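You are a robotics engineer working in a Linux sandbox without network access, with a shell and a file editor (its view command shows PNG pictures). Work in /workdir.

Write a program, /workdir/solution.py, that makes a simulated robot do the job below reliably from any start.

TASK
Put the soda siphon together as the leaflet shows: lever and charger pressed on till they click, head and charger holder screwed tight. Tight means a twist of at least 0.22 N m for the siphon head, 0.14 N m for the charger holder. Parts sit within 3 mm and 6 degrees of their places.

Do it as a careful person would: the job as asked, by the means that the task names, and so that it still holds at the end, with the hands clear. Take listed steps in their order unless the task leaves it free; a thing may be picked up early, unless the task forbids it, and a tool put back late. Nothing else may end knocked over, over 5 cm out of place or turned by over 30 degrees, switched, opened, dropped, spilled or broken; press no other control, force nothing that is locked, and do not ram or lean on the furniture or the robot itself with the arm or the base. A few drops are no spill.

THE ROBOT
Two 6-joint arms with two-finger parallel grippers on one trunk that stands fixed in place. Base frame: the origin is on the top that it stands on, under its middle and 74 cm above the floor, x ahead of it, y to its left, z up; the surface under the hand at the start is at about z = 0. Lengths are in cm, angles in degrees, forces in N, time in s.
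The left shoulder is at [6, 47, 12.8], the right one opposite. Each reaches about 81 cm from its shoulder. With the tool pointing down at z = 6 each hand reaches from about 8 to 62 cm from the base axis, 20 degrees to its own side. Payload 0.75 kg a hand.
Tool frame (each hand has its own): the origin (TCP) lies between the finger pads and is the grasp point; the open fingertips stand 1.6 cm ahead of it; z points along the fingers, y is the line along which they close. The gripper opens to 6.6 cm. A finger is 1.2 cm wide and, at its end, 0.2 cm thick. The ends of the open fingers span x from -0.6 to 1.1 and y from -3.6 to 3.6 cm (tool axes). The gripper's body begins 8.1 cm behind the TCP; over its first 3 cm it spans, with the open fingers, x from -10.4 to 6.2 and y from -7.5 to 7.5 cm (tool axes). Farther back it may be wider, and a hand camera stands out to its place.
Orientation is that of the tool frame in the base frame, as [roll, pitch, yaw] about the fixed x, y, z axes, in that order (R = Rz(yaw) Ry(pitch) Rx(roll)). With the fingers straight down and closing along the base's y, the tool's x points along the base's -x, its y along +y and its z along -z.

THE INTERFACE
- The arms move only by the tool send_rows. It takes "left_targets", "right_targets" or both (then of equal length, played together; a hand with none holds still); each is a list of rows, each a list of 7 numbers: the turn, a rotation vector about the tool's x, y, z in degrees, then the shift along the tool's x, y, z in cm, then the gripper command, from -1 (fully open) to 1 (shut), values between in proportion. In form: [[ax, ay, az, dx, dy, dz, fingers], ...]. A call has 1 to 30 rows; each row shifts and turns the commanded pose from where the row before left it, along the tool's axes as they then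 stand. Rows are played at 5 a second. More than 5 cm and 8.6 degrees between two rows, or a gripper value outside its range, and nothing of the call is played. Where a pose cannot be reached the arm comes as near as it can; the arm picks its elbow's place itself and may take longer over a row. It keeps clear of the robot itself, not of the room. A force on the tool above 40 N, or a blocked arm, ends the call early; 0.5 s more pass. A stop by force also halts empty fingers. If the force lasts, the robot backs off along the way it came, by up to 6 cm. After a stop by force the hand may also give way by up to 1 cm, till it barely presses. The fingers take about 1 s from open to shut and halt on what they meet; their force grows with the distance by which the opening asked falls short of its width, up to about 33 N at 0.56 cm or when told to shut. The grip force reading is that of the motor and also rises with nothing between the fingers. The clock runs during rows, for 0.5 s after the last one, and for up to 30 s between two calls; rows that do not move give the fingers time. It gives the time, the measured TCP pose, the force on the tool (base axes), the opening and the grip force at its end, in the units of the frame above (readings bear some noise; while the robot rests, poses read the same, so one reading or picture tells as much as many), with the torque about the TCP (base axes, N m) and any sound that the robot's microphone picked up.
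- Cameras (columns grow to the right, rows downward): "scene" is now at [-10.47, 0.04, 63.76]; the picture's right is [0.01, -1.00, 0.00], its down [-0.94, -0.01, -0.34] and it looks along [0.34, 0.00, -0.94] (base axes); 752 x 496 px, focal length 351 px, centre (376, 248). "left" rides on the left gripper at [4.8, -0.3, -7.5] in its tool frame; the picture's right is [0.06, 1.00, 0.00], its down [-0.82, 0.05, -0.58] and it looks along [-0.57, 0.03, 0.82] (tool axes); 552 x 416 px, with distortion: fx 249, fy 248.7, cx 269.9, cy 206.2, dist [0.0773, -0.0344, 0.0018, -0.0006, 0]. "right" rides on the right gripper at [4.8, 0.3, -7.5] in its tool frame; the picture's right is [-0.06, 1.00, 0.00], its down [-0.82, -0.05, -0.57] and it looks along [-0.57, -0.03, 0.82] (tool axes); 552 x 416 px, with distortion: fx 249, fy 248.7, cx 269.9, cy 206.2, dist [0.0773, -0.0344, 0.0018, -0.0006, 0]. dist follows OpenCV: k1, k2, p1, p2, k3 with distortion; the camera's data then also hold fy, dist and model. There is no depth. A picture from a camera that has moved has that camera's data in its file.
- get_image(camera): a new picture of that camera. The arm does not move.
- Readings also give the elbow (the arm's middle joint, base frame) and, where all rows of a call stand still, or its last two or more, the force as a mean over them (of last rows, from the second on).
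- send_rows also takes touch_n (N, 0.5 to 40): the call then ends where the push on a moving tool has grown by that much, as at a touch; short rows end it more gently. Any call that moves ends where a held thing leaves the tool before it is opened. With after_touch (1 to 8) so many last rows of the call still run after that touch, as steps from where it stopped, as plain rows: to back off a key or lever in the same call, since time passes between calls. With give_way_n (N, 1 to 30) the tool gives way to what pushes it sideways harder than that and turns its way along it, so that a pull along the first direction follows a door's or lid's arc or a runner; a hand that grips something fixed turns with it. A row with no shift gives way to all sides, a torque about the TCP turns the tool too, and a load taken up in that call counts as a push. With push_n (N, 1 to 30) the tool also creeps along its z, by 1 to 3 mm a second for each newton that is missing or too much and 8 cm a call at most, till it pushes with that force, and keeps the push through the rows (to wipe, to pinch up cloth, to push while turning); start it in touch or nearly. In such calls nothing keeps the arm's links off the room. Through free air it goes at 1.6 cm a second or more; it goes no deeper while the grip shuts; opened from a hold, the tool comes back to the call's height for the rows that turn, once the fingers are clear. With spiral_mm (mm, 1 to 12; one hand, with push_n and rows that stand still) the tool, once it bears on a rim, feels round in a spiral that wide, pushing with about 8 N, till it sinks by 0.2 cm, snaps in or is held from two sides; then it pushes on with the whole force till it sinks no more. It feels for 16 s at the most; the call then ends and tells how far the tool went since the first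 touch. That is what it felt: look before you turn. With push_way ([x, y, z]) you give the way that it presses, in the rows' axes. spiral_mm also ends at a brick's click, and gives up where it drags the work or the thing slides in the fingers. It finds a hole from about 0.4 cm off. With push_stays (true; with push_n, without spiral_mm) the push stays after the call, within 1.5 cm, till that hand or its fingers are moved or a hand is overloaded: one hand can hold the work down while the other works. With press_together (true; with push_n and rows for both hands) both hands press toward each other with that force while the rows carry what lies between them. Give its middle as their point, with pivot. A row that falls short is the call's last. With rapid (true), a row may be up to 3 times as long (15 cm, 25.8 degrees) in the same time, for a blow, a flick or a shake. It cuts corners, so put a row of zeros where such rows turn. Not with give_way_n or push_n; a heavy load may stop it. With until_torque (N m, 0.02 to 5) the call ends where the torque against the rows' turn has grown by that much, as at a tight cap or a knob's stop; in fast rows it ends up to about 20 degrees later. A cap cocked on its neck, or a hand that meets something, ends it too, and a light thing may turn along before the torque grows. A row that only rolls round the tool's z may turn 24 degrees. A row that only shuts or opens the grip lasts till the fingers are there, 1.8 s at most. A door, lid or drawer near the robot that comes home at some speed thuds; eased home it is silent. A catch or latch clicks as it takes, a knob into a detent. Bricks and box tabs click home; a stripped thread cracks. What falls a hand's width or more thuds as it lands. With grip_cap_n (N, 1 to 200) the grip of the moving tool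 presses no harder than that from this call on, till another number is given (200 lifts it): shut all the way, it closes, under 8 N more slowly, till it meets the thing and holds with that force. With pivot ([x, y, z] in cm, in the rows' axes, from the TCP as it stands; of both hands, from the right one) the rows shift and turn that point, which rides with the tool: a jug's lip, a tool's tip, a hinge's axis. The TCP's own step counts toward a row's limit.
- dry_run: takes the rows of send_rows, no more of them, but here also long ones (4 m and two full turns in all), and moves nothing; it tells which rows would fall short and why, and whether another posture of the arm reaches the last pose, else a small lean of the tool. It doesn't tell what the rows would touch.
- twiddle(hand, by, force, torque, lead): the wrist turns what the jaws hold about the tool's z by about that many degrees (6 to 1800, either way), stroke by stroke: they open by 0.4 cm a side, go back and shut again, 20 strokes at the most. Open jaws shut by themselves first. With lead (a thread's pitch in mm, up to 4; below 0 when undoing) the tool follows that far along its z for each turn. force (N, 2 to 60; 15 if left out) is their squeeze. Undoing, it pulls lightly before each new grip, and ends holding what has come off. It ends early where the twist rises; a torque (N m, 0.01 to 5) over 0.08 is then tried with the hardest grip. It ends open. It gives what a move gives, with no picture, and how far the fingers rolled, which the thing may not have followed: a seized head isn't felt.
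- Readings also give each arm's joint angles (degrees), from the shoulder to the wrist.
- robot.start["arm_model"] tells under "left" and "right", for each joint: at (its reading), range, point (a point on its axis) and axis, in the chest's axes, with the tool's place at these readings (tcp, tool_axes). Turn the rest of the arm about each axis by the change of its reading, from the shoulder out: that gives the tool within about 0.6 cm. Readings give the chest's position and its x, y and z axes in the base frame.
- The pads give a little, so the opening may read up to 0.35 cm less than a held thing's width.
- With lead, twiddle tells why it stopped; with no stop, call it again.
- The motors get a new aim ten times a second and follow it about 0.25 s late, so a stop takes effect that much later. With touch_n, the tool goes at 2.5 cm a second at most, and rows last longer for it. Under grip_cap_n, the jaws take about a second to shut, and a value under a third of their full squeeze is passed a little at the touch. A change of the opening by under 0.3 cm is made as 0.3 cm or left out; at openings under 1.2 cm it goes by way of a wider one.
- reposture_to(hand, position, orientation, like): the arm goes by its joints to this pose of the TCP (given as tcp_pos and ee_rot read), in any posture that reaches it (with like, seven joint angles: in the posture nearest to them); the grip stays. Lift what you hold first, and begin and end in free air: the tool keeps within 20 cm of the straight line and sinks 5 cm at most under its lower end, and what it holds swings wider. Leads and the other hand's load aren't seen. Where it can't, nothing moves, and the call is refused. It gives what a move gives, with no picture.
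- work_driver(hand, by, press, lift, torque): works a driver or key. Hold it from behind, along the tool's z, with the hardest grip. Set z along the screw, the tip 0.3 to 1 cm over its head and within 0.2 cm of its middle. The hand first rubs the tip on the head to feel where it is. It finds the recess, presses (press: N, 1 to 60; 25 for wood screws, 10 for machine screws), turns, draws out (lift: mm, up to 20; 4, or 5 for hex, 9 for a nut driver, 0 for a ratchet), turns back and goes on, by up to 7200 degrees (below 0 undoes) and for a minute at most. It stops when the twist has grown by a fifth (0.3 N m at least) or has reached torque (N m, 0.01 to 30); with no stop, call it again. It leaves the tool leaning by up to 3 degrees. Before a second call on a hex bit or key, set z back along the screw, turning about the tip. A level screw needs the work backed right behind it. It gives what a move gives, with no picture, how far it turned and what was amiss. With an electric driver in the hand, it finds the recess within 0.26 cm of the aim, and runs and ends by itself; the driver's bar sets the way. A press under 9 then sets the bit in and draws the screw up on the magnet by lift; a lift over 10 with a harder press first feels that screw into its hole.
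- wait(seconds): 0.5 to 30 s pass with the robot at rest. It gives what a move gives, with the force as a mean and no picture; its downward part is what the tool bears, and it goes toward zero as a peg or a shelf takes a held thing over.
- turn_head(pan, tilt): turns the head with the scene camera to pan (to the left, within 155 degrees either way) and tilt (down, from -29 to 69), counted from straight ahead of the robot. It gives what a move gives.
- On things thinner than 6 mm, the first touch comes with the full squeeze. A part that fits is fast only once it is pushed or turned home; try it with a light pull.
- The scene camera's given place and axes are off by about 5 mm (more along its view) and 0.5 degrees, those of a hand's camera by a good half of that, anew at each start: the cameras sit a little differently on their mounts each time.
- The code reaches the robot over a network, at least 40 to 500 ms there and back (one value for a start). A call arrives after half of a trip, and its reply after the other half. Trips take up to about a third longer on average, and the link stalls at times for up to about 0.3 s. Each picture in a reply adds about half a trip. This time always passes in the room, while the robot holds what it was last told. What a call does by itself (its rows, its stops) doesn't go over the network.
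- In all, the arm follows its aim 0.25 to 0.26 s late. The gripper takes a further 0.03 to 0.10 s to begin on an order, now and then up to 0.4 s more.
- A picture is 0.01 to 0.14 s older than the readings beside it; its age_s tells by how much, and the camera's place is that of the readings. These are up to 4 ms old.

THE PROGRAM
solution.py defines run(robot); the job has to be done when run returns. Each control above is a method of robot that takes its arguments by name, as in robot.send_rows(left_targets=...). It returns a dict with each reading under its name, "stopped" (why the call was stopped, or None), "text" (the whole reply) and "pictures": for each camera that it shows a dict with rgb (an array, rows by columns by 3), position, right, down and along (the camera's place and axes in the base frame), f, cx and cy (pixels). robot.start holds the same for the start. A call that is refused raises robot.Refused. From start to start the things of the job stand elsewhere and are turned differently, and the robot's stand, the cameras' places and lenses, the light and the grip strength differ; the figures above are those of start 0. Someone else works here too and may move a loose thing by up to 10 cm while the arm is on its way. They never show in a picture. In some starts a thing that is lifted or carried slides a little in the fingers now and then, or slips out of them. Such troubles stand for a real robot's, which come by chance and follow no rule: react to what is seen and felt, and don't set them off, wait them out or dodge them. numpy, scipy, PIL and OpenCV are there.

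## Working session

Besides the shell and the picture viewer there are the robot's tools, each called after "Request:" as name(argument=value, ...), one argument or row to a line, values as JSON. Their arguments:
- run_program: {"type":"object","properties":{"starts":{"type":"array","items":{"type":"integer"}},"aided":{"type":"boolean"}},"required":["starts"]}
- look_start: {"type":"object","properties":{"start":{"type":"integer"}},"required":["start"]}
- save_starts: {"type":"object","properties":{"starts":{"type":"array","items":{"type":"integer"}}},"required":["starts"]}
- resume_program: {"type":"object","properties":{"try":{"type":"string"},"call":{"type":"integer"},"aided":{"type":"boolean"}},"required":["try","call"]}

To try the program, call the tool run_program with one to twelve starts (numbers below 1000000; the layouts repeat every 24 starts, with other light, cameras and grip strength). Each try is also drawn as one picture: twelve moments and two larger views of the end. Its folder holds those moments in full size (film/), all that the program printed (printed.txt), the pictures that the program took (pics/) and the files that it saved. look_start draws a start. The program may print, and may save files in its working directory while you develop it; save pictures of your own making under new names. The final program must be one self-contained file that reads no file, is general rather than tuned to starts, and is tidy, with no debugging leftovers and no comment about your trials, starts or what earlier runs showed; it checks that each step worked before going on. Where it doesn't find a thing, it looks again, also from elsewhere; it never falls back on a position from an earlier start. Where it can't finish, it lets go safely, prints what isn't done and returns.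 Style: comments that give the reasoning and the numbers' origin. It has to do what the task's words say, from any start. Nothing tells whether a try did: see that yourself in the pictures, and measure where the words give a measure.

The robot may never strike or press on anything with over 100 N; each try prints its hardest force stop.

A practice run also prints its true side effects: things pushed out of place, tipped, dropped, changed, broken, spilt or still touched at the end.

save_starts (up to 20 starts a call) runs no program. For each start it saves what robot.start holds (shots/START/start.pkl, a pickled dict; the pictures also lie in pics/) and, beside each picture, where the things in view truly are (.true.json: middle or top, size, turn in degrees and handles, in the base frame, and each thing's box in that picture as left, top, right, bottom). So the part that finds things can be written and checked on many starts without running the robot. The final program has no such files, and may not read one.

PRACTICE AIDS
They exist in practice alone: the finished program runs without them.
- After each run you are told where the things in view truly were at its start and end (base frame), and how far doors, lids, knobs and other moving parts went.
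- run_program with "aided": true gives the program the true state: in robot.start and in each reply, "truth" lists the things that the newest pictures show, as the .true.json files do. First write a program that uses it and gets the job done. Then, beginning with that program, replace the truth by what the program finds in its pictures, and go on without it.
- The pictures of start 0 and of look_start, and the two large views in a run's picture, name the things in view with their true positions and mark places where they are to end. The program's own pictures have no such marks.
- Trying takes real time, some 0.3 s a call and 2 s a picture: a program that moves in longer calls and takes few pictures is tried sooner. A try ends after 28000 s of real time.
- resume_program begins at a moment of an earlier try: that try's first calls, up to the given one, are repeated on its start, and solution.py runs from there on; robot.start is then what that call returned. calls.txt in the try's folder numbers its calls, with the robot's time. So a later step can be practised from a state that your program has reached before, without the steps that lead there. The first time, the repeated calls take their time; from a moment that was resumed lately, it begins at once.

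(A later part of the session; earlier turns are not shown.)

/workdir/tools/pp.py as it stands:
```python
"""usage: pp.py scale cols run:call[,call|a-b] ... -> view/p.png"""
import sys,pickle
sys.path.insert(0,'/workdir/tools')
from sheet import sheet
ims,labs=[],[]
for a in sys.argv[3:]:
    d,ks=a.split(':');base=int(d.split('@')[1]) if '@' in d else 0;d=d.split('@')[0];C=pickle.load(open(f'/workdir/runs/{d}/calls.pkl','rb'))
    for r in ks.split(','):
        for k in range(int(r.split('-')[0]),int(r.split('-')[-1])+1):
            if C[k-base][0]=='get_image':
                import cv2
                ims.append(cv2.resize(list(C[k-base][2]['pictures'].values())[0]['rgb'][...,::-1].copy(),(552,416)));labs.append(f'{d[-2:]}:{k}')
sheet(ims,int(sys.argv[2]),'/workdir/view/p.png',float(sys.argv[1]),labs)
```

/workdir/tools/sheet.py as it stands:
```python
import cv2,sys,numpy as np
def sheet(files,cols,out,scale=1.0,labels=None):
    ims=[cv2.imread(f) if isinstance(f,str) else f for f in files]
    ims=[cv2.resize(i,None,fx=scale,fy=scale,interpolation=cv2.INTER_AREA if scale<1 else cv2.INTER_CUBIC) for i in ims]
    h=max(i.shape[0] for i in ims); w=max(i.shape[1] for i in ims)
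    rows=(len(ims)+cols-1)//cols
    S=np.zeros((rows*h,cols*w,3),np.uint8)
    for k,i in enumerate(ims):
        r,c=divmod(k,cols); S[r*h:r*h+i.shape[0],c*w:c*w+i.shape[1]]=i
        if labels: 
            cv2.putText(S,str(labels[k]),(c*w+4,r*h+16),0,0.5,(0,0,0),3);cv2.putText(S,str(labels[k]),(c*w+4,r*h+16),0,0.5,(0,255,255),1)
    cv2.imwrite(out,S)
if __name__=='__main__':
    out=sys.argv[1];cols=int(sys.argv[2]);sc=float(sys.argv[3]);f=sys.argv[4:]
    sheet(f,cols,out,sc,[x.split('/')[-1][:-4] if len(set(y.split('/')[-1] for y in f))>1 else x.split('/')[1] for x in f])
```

```bash
cd /workdir; export OMP_NUM_THREADS=1 OPENBLAS_NUM_THREADS=1; grep "twist" runs/039_start61/log.txt | awk '$1>580' | sed 's/  */ /g; s/twist //; s/\[ /[/' | cut -c1-60 | paste - - | head -50; python3 tools/pp.py 0.62 5 039_start59:377,379,381,383,392,396,454,456,458,460,469,473 039_start61:665,672,699
```

```text
583 60.53 0.08 0.00 [13.97 6.18 24.23] 2.53	584 -47.28 0.06 0.01 [14.11 6.26 24.17] 2.53
585 -155.56 0.09 -0.01 [14.04 6.19 24.1 ] 2.53	586 -166.36 0.09 0.02 [14.03 6.18 24.1 ] 2.53
603 61.31 0.23 -0.13 [13.95 6.19 24.02] 2.53	604 59.84 0.25 -0.15 [13.95 6.19 24.01] 2.53
605 58.73 0.33 -0.12 [13.96 6.2 24. ] 2.53	606 57.03 0.33 -0.14 [13.96 6.19 24. ] 2.53
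607 55.53 0.27 -0.15 [13.96 6.19 24.01] 2.53	608 54.03 0.28 -0.15 [13.97 6.19 24. ] 2.53
609 52.52 0.27 -0.19 [13.97 6.19 24.01] 2.53	610 51.22 0.36 -0.14 [13.97 6.2 24. ] 2.53
611 49.92 0.29 -0.17 [13.98 6.18 23.99] 2.53	612 48.10 0.35 -0.17 [13.98 6.18 23.99] 2.53
613 46.90 0.39 -0.21 [13.99 6.18 23.99] 2.53	614 45.33 0.36 -0.23 [13.98 6.19 23.97] 2.53
615 43.73 0.38 -0.22 [13.98 6.19 23.97] 2.53	616 42.23 0.35 -0.23 [13.98 6.2 23.96] 2.55
617 40.73 0.36 -0.04 [13.96 6.23 23.96] 2.55	618 38.64 0.27 -0.24 [13.95 6.23 23.96] 2.53
619 37.03 0.16 -0.19 [13.96 6.24 23.96] 2.53	620 35.83 0.25 -0.23 [13.95 6.26 23.96] 2.53
621 33.83 0.23 -0.19 [13.95 6.27 23.96] 2.51	622 32.53 0.25 -0.20 [13.95 6.29 23.97] 2.49
623 31.33 0.22 -0.23 [13.95 6.3 23.97] 2.49	624 29.91 0.23 -0.23 [13.96 6.31 23.97] 2.46
625 28.41 0.27 -0.24 [13.96 6.32 23.97] 2.46	626 26.94 0.31 -0.24 [13.96 6.33 23.97] 2.46
627 25.51 0.30 -0.23 [13.96 6.34 23.97] 2.46	628 24.10 0.27 -0.23 [13.98 6.31 23.97] 2.46
629 22.83 0.34 -0.32 [13.99 6.31 23.97] 2.46	630 20.23 0.11 -0.23 [13.99 6.34 23.97] 2.42
631 19.12 0.18 -0.27 [13.99 6.34 23.96] 2.42	632 17.99 0.25 -0.30 [13.99 6.35 23.96] 2.42
633 16.01 0.15 -0.24 [14.02 6.36 23.97] 2.40	634 14.81 0.15 -0.22 [14.04 6.37 23.96] 2.38
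635 12.83 0.18 -0.25 [14.09 6.37 23.96] 2.33	636 11.39 0.11 -0.20 [14.1 6.39 23.95] 2.31
637 10.13 0.17 -0.26 [14.11 6.44 23.94] 2.29	638 8.72 0.21 -0.27 [14.13 6.44 23.94] 2.27
639 7.13 0.26 -0.21 [14.17 6.44 23.96] 2.24	640 5.99 0.24 -0.30 [14.18 6.44 23.96] 2.24
641 4.79 0.26 -0.30 [14.18 6.42 23.97] 2.22	642 2.82 0.25 -0.31 [14.2 6.42 23.96] 2.20
643 1.79 0.28 -0.32 [14.19 6.42 23.98] 2.20	644 0.39 0.38 -0.28 [14.21 6.4 23.98] 2.20
645 -0.67 0.46 -0.31 [14.22 6.37 23.97] 2.20	646 -3.02 0.23 -0.33 [14.23 6.4 23.97] 2.16
647 -4.31 0.25 -0.28 [14.26 6.41 23.97] 2.16	648 -6.76 0.02 -0.15 [14.26 6.46 23.99] 2.11
649 -7.80 0.09 -0.24 [14.27 6.45 24. ] 2.09	650 -9.27 0.23 -0.30 [14.28 6.45 24. ] 2.07
651 -10.76 0.23 -0.24 [14.32 6.47 24. ] 2.07	652 -12.70 0 -0.14 [14.36 6.48 24. ] 2.02
653 -14.08 0.10 -0.20 [14.39 6.47 24. ] 1.98	654 -15.38 0.17 -0.29 [14.4 6.47 24. ] 1.98
655 -17.08 0.10 -0.21 [14.4 6.47 24.01] 1.94	656 -18.64 0.06 -0.16 [14.4 6.48 24.02] 1.89
657 -19.98 0.12 -0.25 [14.4 6.48 24.03] 1.87	681 163.91 0.21 0.32 [13.68 5.83 24.1 ] 2.53
682 163.91 0.08 0.01 [13.7 5.84 24.1 ] 2.53	683 163.11 0.32 -0.20 [13.74 5.83 24.09] 2.53
684 161.82 0.30 -0.19 [13.77 5.83 24.09] 2.53	685 160.22 0.34 -0.20 [13.79 5.87 24.09] 2.53
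686 157.70 0.06 -0.05 [13.84 5.87 24.1 ] 2.46	687 156.43 0.07 -0.09 [13.85 5.87 24.1 ] 2.42
688 154.92 0.05 -0.02 [13.87 5.88 24.11] 2.40	689 153.30 0.05 -0.07 [13.89 5.89 24.11] 2.38
690 151.92 0.09 -0.08 [13.94 5.91 24.12] 2.35	691 150.43 0.07 -0.11 [13.95 5.93 24.14] 2.33
```

View /workdir/view/p.png

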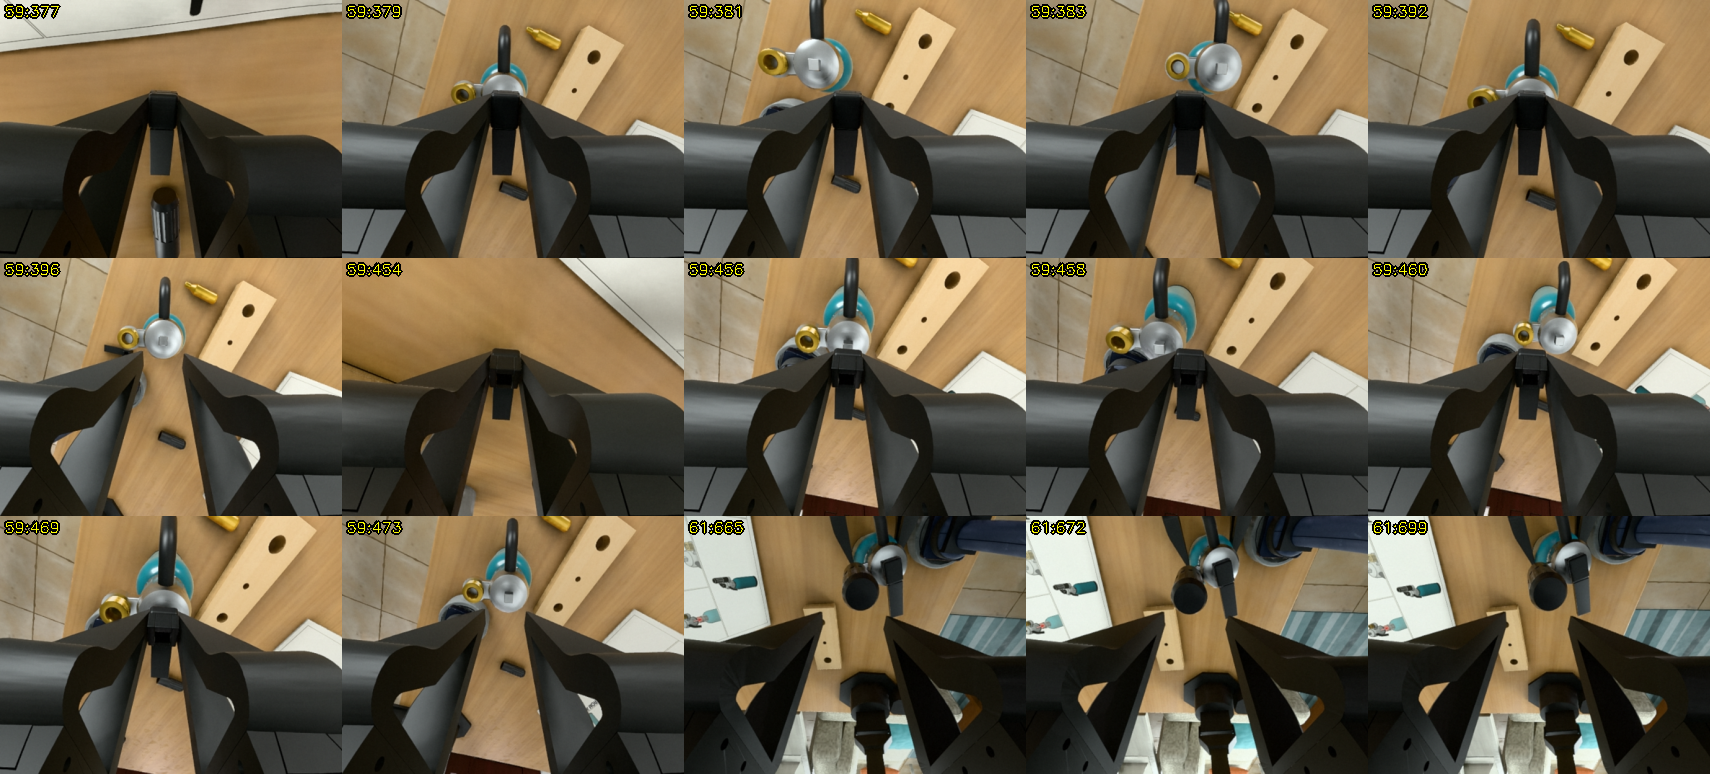

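```bash
cd /workdir; cat > tools/pecks.sh <<'E'
#!/bin/bash
for d in runs/$1_start*; do echo -n "${d##*start}: "; grep "lowered\|SETBACK" $d/log.txt | sed 's/neck tube/neck/; s/dip tube/dip/; s/\[ */[/g; s/  */ /g' | awk '$2=="SETBACK"{printf " !"; next} {if($3!=p) printf " | %s", substr($3,1,3); p=$3; for(i=4;i<=NF;i++) if ($i ~ /\]$/) {printf " %s", $(i+1); break}}'; echo; done | sed 's/ 0\./ ./g'
E
chmod +x tools/pecks.sh; tools/pecks.sh 039; cat > tools/twists.py <<'E'
import sys,glob,re
for d in sorted(sum([glob.glob(f'/workdir/runs/{r}_start*') for r in sys.argv[1:]],[])):
    out={};name=None
    for l in open(d+'/log.txt'):
        w=l.replace('[',' ').replace(']',' ').split()
        if len(w)>3 and w[1]=='STEP': name=w[3] if w[2]=='screw' else None
        if name and len(w)>3 and w[1]=='grip': out.setdefault(name,[]).append('|');f=w[4]
        if name and len(w)>3 and w[1]=='twist' and (float(w[3])>.19 or out[name][-1] not in '|'): out[name].append('%d'%round(100*float(w[3])))
    for n,o in out.items(): print(d[-11:],n[:4],f,re.sub(r'(\| )+',lambda m:f'({len(m[0])//2}) ',' '.join(o))[:150])
E
python3 tools/twists.py 037 039 | sort -k2,2 -s
```

```text
28:  | nec 3.87 .69 | dip 13.00 .19 | gas .13 | hea .48 ! | lev .92 .94 1.01 1.04 1.01 1.02 .23 | cha .66 | hol 5.56 .58
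30:  | nec 3.68 .58 | dip 13.03 .11 ! | gas .16 | hea .76 | lev .18 | cha 1.00 | hol 5.40 .77
48:  | nec 4.18 .67 | dip 13.06 .13 | gas .24 | hea .71 | lev .92 .92 .90 .92 .90 .90 .92 .13 | cha 1.09 | hol 5.61 .77
50:  | nec 3.94 .65 | dip 13.22 ! 13.03 .47 ! 12.90 .21 | gas .25 ! | hea .63 | lev .94 .85 .95 .92 .92 .19 | cha .98 | hol 5.62 .73
58:  | nec 3.87 .57 | dip 13.12 .16 | gas .27 | hea .76 | lev .70 .12 | cha 1.40 .89 | hol 5.62 .84
59:  | nec 3.82 .64 | dip 13.12 .12 | gas .22 | hea 2.37 .75 | lev .44 ! .13 ! ! ! ! !
60:  | nec 3.61 .68 | dip 13.71 13.12 .35 | gas .25 | hea .72 | lev .19 ! | cha 1.02 | hol 5.60 .72
61:  | nec 3.61 .60 | dip 13.00 -0.05 | gas .15 | hea .78 | lev .13 | cha .90 | hol 5.58 .73 ! ! ! ! ! ! !
62:  | nec 3.44 .36 | dip 13.75 13.03 .29 | gas .54 1.48 .17 | hea .68 | lev .84 .92 .81 .92 .86 .91 .91 .89 .88 .92 .90 .89 .09 | cha .84 | hol 5.57 .62
63:  | nec 3.87 .68 | dip 12.99 .14 | gas .03 | hea .52 | lev .91 .13 | cha .98 | hol 5.47 .73
037_start25 head 25.20 (7) 21 12 27 40 46 47 43 53 54 58
037_start26 head 32.90 (7) 21 15 25 32 35 45 46 50 59
037_start27 head 32.40 (7) 21 15 38 41 51 52 56 67
037_start29 head 33.30 (7) 21 19 37 45 59
037_start31 head 33.30 (7) 21 12 28 34 40 46 49 56 56 58
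037_start32 head 33.50 (6) 21 1 37 51 55 65
037_start33 head 31.70 (6) 21 38 (1) 37 60
039_start28 head 25.40 (7) 21 10 27 34 43 47 53 62
039_start30 head 32.80 (6) 21 0 20 45 45 53 53 55 64
039_start48 head 32.30 (7) 21 13 27 38 44 44 58
039_start50 head 33.10 (6) 21 12 7 8 7 6 (1) 21 11 4 36 50 52 61
039_start58 head 32.70 (6) 21 24 (1) 26 49 59
039_start59 head 32.70 (7) 21 9 34 41 42 42 50 56 56 58
039_start60 head 32.40 (7) 21 19 32 32 41 47 51 53 56 68
039_start61 head 27.30 (7) 21 10 23 26 28 33 35 44 47 55 59
039_start62 head 33.20 (7) 21 8 35 34 45 49 59
039_start63 head 32.60 (7) 21 3 34 41 44 47 55 68
037_start25 hold 25.20 (4) 21 6 27 27 26 31 28 27 33 28 39 40 44 46 43 41 45 42 39 43 35 17 24 40 31 28 29 40 37 37 40 39 32 41 27 27 40 43 53
037_start27 hold 32.40 (4) 30 29 42 47 47 53
037_start29 hold 33.30 (4) 21 0 25 37 48 49
037_start31 hold 33.30 (4) 21 14 42 44 46 49
037_start32 hold 33.50 (4) 21 24 58
037_start33 hold 31.70 (4) 23 24 28 29 27 25 29 25 28 27 22 10 18 28 28 31 30 31 38 48 46 55
039_start28 hold 25.40 (4) 21 11 38 38 39 37 38 35 40 34 15 25 37 28 30 26 29 35 33 24 30 33 26 36 49
039_start30 hold 32.80 (4) 21 11 33 28 25 29 23 41 46 50
039_start48 hold 32.30 (4) 21 8 25 26 25 22 27 27 29 31 26 31 42 39 38 39 35 32 28 25 23 20 17 20 29 33 41 38 47 48 53
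039_start50 hold 33.10 (4) 21 7 24 32 31 31 32 32 33 32 48 49
039_start58 hold 32.70 (4) 21 13 29 41 39 45 48 51
039_start60 hold 32.40 (4) 21 14 51
039_start61 hold 27.30 (4) 23 25 33 33 27 28 27 36 29 35 39 36 38 35 36 27 16 25 23 25 22 23 27 31 30 27 34 11 18 25 15 15 18 11 17 21 26 24 26 25 28 38 46 23 25 2 9 23 23 0
039_start62 hold 33.20 (4) 21 14 35 46 56
039_start63 hold 32.60 (4) 21 13 25 26 25 28 37 40 44 49
```

```bash
cd /workdir; ls; wc -l src/*.py; cat src/m_fasten.py
```

```text
__pycache__
bak
exp
pics
runs
shots
solution.py
src
start0
tools
view
    66 src/a_geo.py
   122 src/b_shape.py
    93 src/c_kin.py
   123 src/d_body.py
   318 src/e_arm.py
   225 src/f_view.py
   126 src/g_find.py
    91 src/h_calib.py
   142 src/i_grasp.py
   248 src/j_cell.py
   157 src/k_hand.py
   220 src/l_place.py
   125 src/m_fasten.py
    82 src/n_job.py
  2138 total


# ---------------------------------------------------------------- making the parts fast

# How each part is met from straight above: the fingertips' height over its seat, the opening, and the turns of the hand
# that are allowed (on the head the fingers have to miss socket and spout). Last, the twist (N m, as read) to which it is
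# screwed. The reading includes about 0.1 of the wrist's friction, so both end at about twice what is asked.
Top = namedtuple("Top", "height opening azimuths twist")
TOPS = {
    "head": Top(1.7, 5.3, np.array([135, -45]), 0.56),
    "lever": Top(1.64, 0, np.arange(0, 360, 15), None),
    "charger": Top(4.3, 3.4, np.arange(0, 360, 15), None),
    "holder": Top(4.6, 4.2, np.arange(0, 360, 15), 0.48),
}
ROLL = np.eye(6)[5]


class Fastener(Placer):
    def tops(self, name):
        """The tool's poses on the part from straight above. For screwing, the wrist's axis is the part's."""
        top, seat = TOPS[name], self.things[name] if name == "head" else seat_of(name, self.things)
        return seat @ pose(top.height * Z, aimed(top.azimuths, 0)) @ pose((0 if top.twist else -PAD_X, 0, -TIP))

    def reach_down(self, arm, name, margin=2.0):
        """Bring the hand down onto the part and, unless it is shut, take hold. Tell how far it can turn clockwise."""
        top, tools, loose = TOPS[name], self.tops(name), self.around("bottle", self.things)
        starts, costs = postures(arm, from_above(tools, 4), loose, opening=top.opening)
        turns, room = np.arange(0.0, 345, 5), np.zeros(len(tools))
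        for k in np.nonzero(costs < np.inf)[0] if top.twist else ():
            q = arm.joints(tools[k], np.sign(starts[k, 4])) - SIDE[arm.hand] * turns[:, None] * ROLL
            room[k] = 5 * np.argmin(in_range(q) & (arm.clearance(q, loose, opening=top.opening) > 0.5)) - 5
        # For a press, the camera should look across the line from the head's axis to the socket, to see both.
        k = (costs + (-room if top.twist else abs(np.cos(np.radians(top.azimuths))))).argmin()
        note("reach down", name, arm.hand, costs[k], room[k], starts[k])
        if costs[k] == np.inf:
            self.let_go()
            raise Setback(f"the {name} cannot be reached from above")
        arm.opening = top.opening
        arm.travel(starts[k], self.things, margin=margin)
        self.confirm("bottle", [self.look(arm)], 0.3)
        short = arm.approach(self.tops(name)[k], -Z, 0.9)
        note("short", short, arm.tool[:3, 3], self.things["head"][:3, 3])
        if short > 0.6:
            self.missing["bottle"] = self.things["bottle"]
            raise Setback(f"the fingers met something on their way to the {name}")
        if top.opening:
            arm.grip(0, grip_cap_n=200)
            note("grip", name, arm.width, arm.reply[arm.hand + "_grasp_force"])
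            if not holds(arm, GRIPS[name].width):
                self.lose(name)
                raise Setback(f"the fingers do not find the {name} on its seat")
        return room[k]

    def leave(self, arm, name):
        """Ease off, open, and rise."""
        arm.push(0 * Z, rows=4, hold=0)
        arm.grip(TOPS[name].opening)
        arm.slide(pose(4 * Z) @ arm.tool)

    def stroke(self, arm, name, room, twists):
        """Turn the held part clockwise by up to room: briskly while it runs free, in small steps once it bites. twists
        collects the readings. Tell whether it is tight."""
        way, start, goal = -SIDE[arm.hand], arm.q[5], TOPS[name].twist
        arm.push(-3 * Z, hold=0)
        while (rest := room - way * (arm.aim[5] - start)) > 1.5:
            if max(twists[-6:], default=0) > 0.2:
                arm.play([arm.aim + 1.5 * way * ROLL])
            else:   # the head's twist grows by 0.07 N m a degree, and a stop comes 0.25 s late: 4 degrees a row at most
                count = int(min(rest, 108) / 4) + 1
                arm.play(arm.aim + np.outer(np.arange(1, count + 1) / count, min(rest, 108) * way * ROLL), until_torque=0.15)
            twists.append(max(arm.reply[arm.hand + "_torque"][2], 0.21 if arm.reply["stopped"] else 0))
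            note("   twist", arm.q[5], twists[-1], arm.other.reply[arm.other.hand + "_torque"][2], arm.tool[:3, 3], arm.width)
            # With a weak grip the pads slip before the goal; 30 steps are more than either thread takes to come tight.
            if twists[-1] > goal or len(twists) > 30 and min(twists[-30:]) > 0.2:
                if np.median(twists[-10:]) < 0.66 * goal > twists[-1]:
                    raise Setback(f"the fingers slip on the {name}")
                return True
        return False

    def screw(self, name):
        arm, twists = self.steady(), []
        for count in range(14):   # the head takes about seven strokes, the holder four
            room = self.reach_down(arm, name, 0.5 if count else 2)
            start = arm.tool
            tight = self.stroke(arm, name, room, twists)
            self.things[name] = self.things[name] @ turn(gap(start, arm.tool)[5] * Z)
            if tight:
                self.fast.add(name)
            self.leave(arm, name)
            if tight:
                return self.park(arm)
        raise Setback(f"the {name} does not come tight")

    def listen(self):
        """A snap tells that the newest push fit has gone home, a pop that one has come off again."""
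        for sound in self.sounds * ("head" in self.fast):
            if sound == "snap":
                self.fast.add("charger" if "lever" in self.fast else "lever")
            else:
                self.fast.discard("charger" if "charger" in self.fast and "holder" not in self.fitted else "lever")
            for name in self.fast.intersection(self.fitted, ("lever", "charger")):
                self.things[name] = seat_of(name, self.things)
        self.sounds.clear()

    def press(self, name):
        """Press straight down, harder and harder, until it snaps. The lever is pressed with the shut fingertips: fingers
        that open from it would pull it off again."""
        arm = self.steady()
        self.reach_down(arm, name)
        start = arm.tool[2, 3]
        for force in range(6, 48, 2 + self.attempts):
            arm.push(-force * Z)
            note("   push", force, arm.bearing(-Z), arm.reply[arm.hand + "_force"], arm.tool[:3, 3], self.sounds)
            self.listen()
            if name in self.fast:
                break
            if arm.tool[2, 3] < start - 1.3:
                self.lose(name)
                raise Setback(f"the {name} is not on its seat")
        arm.push(-2 * Z, rows=5)
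        self.leave(arm, name)
        self.listen()
        if name not in self.fast:
            raise Setback(f"the {name} has not clicked")
        self.park(arm)
```

```bash
cd /workdir; cat src/l_place.py
```

```text
# ---------------------------------------------------------------- putting the parts on

MOVE = 4.0   # what moving the bottle costs, over and above its grasp
# Where a part that has landed on the rim tries next: along the camera's view, which is the less certain, and across.
# The unit is the part's play in its seat, so that these spots leave no gaps: 0.35 cm for the dip tube, else about 0.1.
PECKS = [(0, 0), (1.4, 0), (-1.4, 0), (2.8, 0), (-2.8, 0)] + [(a * x, b * 1.2) for x in (0.7, 2.1) for a in (1, -1) for b in (1, -1)]


def flank(view, foot):
    """The step sideways from this point to the middle of the bottle's teal flank, or None if that is not in view."""
    side, across = unit(np.cross(Z, foot - view.eye)), np.linspace(-5.5, 5.5, 111)
    points = foot + across[:, None, None] * side + np.linspace(2, 10, 17)[:, None] * Z
    teal = np.percentile(view.amount("teal", view.project(points)), 75, axis=1)   # past fingers and lettering
    band = across[(teal > 0.5) & (abs(across - across[np.convolve(teal, np.ones(55), "same").argmax()]) < 3.7)]
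    note("flank", len(band), band[[0, -1]] if len(band) else None)
    if 42 < len(band) < 72:   # where the band is narrower than the bottle, gloss has taken an edge: it tells less then
        middle, doubt = (band[0] + band[-1]) / 2, max(6.1 - np.ptp(band), 0) / 4
        return side * (middle - np.clip(middle, -doubt, doubt))


class Placer(Handler):
    def station(self, things):
        """The cheapest way to work on the bottle where it stands: one hand round its flank, camera underneath, the other
        turning freely above the head and above wherever the socket may end. Its load is the bottle's foot."""
        foot = pose(things["bottle"][:3, 3] * (1, 1, 0))
        loose = without(things, "bottle", *list(STEPS)[:4], *self.fitted)
        azimuth, tilt, high = np.mgrid[0:360:10, 70:91:10, 6.5:10.1:1].reshape(3, -1)
        tools = pose(high[:, None] * Z, aimed(azimuth, tilt)) @ pose(-0.6 * Z)
        tops = foot @ pose(np.array([(0, 0, 17.5), *ring(SOCKET, 24)])[:, None], aimed(np.arange(0, 360, 30), 0))
        plans = []
        for arm in self.free_arms():
            turning = postures(arm.other, from_above(tops.reshape(-1, 4, 4), 4), loose, opening=5.3, load=None)[1]
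            starts, costs = postures(arm, from_behind(foot @ tools, 6), {**loose, "work": foot}, opening=OPEN)
            costs += 0.5 * self.attempts * arm.random.random(len(costs))
            k = costs.argmin()   # the wrist's stop always takes one of the twelve turns
            cost = costs[k] + np.minimum(np.sort(turning.reshape(5, -1))[:, :-1], 60).mean()
            plans.append(Plan(cost, arm, None, inv(tools[k]), starts[k]))
        return min(plans, key=lambda plan: plan.cost)

    def steady(self):
        """Have one hand hold the bottle still, and give the other."""
        if not self.steadying:
            plan = self.station(self.things)
            if plan.cost == np.inf:
                raise Setback("no hand can hold the bottle where it stands")
            arm, foot = plan.arm, self.things["bottle"][:3, 3] * (1, 1, 0)
            note("steady", plan.cost, arm.hand, plan.start)
            arm.opening = OPEN
            arm.travel(plan.start, self.things)
            for back in (3.5, 1):   # the open fingers pass the bottle by only 3 mm
                step = flank(self.look(arm), foot)
                if step is None or norm(step) > 1.2:
                    self.missing["bottle"] = self.things["bottle"]
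                    raise Setback("the bottle is not where it was")
                foot = foot + step
                arm.slide(pose(foot) @ inv(plan.load) @ pose(-back * Z), pace=0.7, free=back > 3)
            if arm.reaches(pose(foot) @ inv(plan.load), 0.9, step=0.35):
                arm.grip(0, grip_cap_n=200)
            note("held", arm.width, arm.reply[arm.hand + "_grasp_force"])
            if not holds(arm, 6.1):
                self.missing["bottle"] = self.things["bottle"]
                raise Setback("the fingers are not round the bottle")
            self.steadying = arm
        return self.steadying.other

    def putters(self, name, things):
        """The arms that may put the part on. The charger wedges in its socket, so the bottle is held for it."""
        return [self.station(things).arm.other] if name == "charger" and not self.steadying else self.free_arms()

    def plan_for(self, name, things):
        return self.plan(name, self.picks(name, things, self.putters(name, things)), on_seat(name, things), things)

    def outlook(self, spot):
        """What the steps to come would cost with the bottle at this spot: those before the head, and the rest."""
        things, costs = {**self.things, "bottle": pose(spot)}, np.zeros(2)
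        for k, name in enumerate(STEPS):
            if name not in self.fitted:
                cost = self.plan_for(name, things).cost
                if cost > RELAY and name != "dip tube" and self.picks(name, things, self.arms, aside=True):
                    cost = RELAY   # only the dip tube cannot be stood anywhere else
                costs[int(k > 2)] += min(cost, 50)
            things[name] = seat_of(name, things)
            if name == "head":
                costs[1] += 2 * min(self.station(things).cost, 50)
        return costs

    def arrange(self):
        """Stand the bottle where the steps to come are easiest. That is about 41 cm from the shoulder of the arm that
        screws: near enough for its tool to point straight down, and still in the other arm's reach."""
        free, room = self.free_spots("bottle")
        spots = [self.things["bottle"][:3, 3] * (1, 1, 0)]
        for hand in SIDE:
            near, far = (norm((free - shoulder(side))[:, :2], axis=1) for side in (hand, OTHER[hand]))
            spots += best_apart(free, np.minimum(room, 6) - 0.4 * abs(near - 41) - 0.5 * np.maximum(far - 60, 0), 7, 4.5)
        early, late = np.transpose([self.outlook(spot) for spot in spots])
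        note("outlook", *[f"\n      {spot[:2]} {a:.1f} {b:.1f}" for spot, a, b in zip(spots, early, late)])
        # The bottle can be moved once more before the head goes on.
        costs = early + (late if "gasket" in self.fitted else np.minimum(late, late.min() + 2 * MOVE))
        least, best, picks = costs[0], None, self.picks("bottle", self.things, self.arms, aside=True)
        for k in np.argsort(costs):
            if costs[k] + MOVE < least:
                target = self.on_spots("bottle", laid_out("bottle", spots[k]))
                plan = self.plan("bottle", picks, target, self.things)
                if costs[k] + MOVE + plan.cost < least:
                    least, best = costs[k] + MOVE + plan.cost, (plan, target)
        if best:
            note("move bottle", least, best[1][0][0, :3, 3])
            self.put(self.take("bottle", best[0]), best[1])
        self.arranged = True

    def vantages(self, arm, view, parts):
        """Two ways, one to each side, from here to where the camera sees much of these parts: across, then up or down.
        From right above them, the fingers and what they hold are in the way."""
        side = unit(arm.tool[:3, 1] * (1, 1, 0))
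        shifts = np.mgrid[-7.5:7.6:2.5, -5:5.1:2.5, -5:2.6:2.5].reshape(3, -1).T
        steps = shifts @ np.array([np.cross(side, Z), side, Z])
        ways = pose(steps[:, None] * np.array([(1, 1, 0), (1, 1, 0.5), (1, 1, 1)])) @ arm.tool
        q, merit = arm.joints(ways), np.zeros(len(ways))
        for k in np.nonzero(in_range(q).all(1) & (abs(q - arm.q).max((1, 2)) < 45) & (shifts[:, 1] != 0))[0]:
            if arm.clearance(q[k], self.things).min() > 1:
                merit[k] = sum(imagined(view, ways[k, 2]).outline(
                    SHAPES[part], self.things[part], list(without(self.things, part).items()))[3].sum() for part in parts)
        merit /= 1 + norm(shifts, axis=1) / 8
        best = [(merit * (sign * shifts[:, 1] > 0)).argmax() for sign in (1, -1)]
        note("vantages", shifts[best].tolist(), merit[best])
        return [ways[k, ::2] for k in dict.fromkeys(best) if merit[k] > 0]

    def line_up(self, arm, name):
        """Bring the held part over its seat and measure both in the same pictures, so that the arm's errors cancel.
        Gives the part's pose when it is home."""
        goal, base = self.carry(arm, on_seat(name, self.things)), STEPS[name].base
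        turned, views, back = inv(seat_of(name, self.things)) @ goal, [self.in_hand(arm)], arm.tool
        for across, end in self.vantages(arm, views[0], {self.mark("bottle"), base}):
            arm.slide(back, across, end, free=True)
            views.append(self.in_hand(arm))
            back = across
        arm.slide(back)
        self.confirm("bottle", views, 0.25)
        goal = seat_of(name, self.things) @ turned
        if name == "holder":   # the charger may lean a little in its socket, and it is its top that has to be met
            T, share = fit(SHAPES[base], self.things[base], views, (0.05, 0.05, 0.05, 1.5, 1.5, 0.01),
                           list(without(self.things, base).items()))
            note("charger top", share, gap(self.things[base], T))
            goal = pose((share > SURE) * (apply(T, 6 * Z) - apply(self.things[base], 6 * Z)) * (1, 1, 0)) @ goal
        return goal

    def wedge(self, arm):
        """Push the charger into its socket far enough to stand, and tell whether it went. It sinks by 0.15 to 0.4 cm for
        10 N there, and not at all on the rim."""
        heights = []
        for force in (3, 6, 9, 12):
            arm.push(-force * Z)
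            heights.append(arm.tool[2, 3])
            note("   wedge", force, arm.bearing(-Z), arm.tool[:3, 3], rotvec((arm.tool @ arm.load[1])[:3, :3] @ spin(Z, -heading((arm.tool @ arm.load[1])[:3, 0]))), self.sounds)
            if heights[0] - heights[-1] > 0.3:
                break
        return heights[0] - heights[-1] > 0.1

    def insert(self, arm, name, goal):
        """Lower the held part until it rests over its seat. Where it lands on the rim, feel for the opening."""
        step, side = STEPS[name], unit(arm.tool[:3, 1] * (1, 1, 0))
        inside = step.entry - 0.7 if step.entry > 3 else step.rest

        def height():
            return (arm.tool @ arm.load[1] - goal)[2, 3]

        def lower(start, end, shift):
            rim = apply(arm.load[1], max(step.entry - start, 0) * Z)   # the part's point that passes the rim
            arm.approach(pose(end * Z + shift) @ goal @ inv(arm.load[1]), -Z, start - end, point=rim)
            note("lowered", name, shift, height(), gap(goal, arm.tool @ arm.load[1]))

        def entered():
            limit = max(step.most, inside + 0.3)
            if name == "charger" and self.wedge(arm):
                return True
            if height() < limit:
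                self.in_hand(arm)   # the rim may have pushed it up in the fingers instead
            return height() < limit

        for shift in PECKS @ np.array([np.cross(side, Z), side]) * (0.35 if name == "dip tube" else 0.105):
            arm.slide(pose((step.entry + 1.5) * Z + shift) @ goal @ inv(arm.load[1]))
            lower(step.entry + 0.4, inside, shift)
            if entered():
                break
        else:
            raise Setback(f"the {name} does not go in")
        if inside > step.rest:
            lower(step.rest + 0.6, step.rest, 0.5 * shift * (name != "dip tube"))
            if height() > step.most + (name == "neck tube"):   # that one is light and smooth: it drops the last bit
                raise Setback(f"the {name} sticks on its way down")

    def place(self, name):
        """Put the part on loosely, with whichever hand does it best."""
        arm = next((arm for arm in self.arms if arm.load), None)
        if not arm:
            if not self.arranged and "head" not in self.fitted:
                self.arrange()
            plan = self.plan_for(name, self.things)
            if self.steadying and plan.cost > 6:
                self.let_go()
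                plan = self.plan_for(name, self.things)
            if plan.cost > RELAY and name != "dip tube" and self.relay(name, self.putters(name, self.things), plan.cost):
                return
            if not plan.arm:
                self.arranged = False
                raise Setback(f"no grasp brings the {name} to the bottle")
            arm = self.take(name, plan)
        if name == "charger" and not self.steadying:
            self.park(arm)
            self.steady()
        goal = self.line_up(arm, name)
        self.insert(arm, name, goal)
        self.release(arm, arm.tool @ arm.load[1], 0.9)
        if not self.seated(name, self.things[name], [self.look(arm)]):
            self.missing[name] = self.things[name]
            raise Setback(f"the {name} is not seen on its seat")
        self.arranged &= name != "gasket"
        self.park(arm)
```

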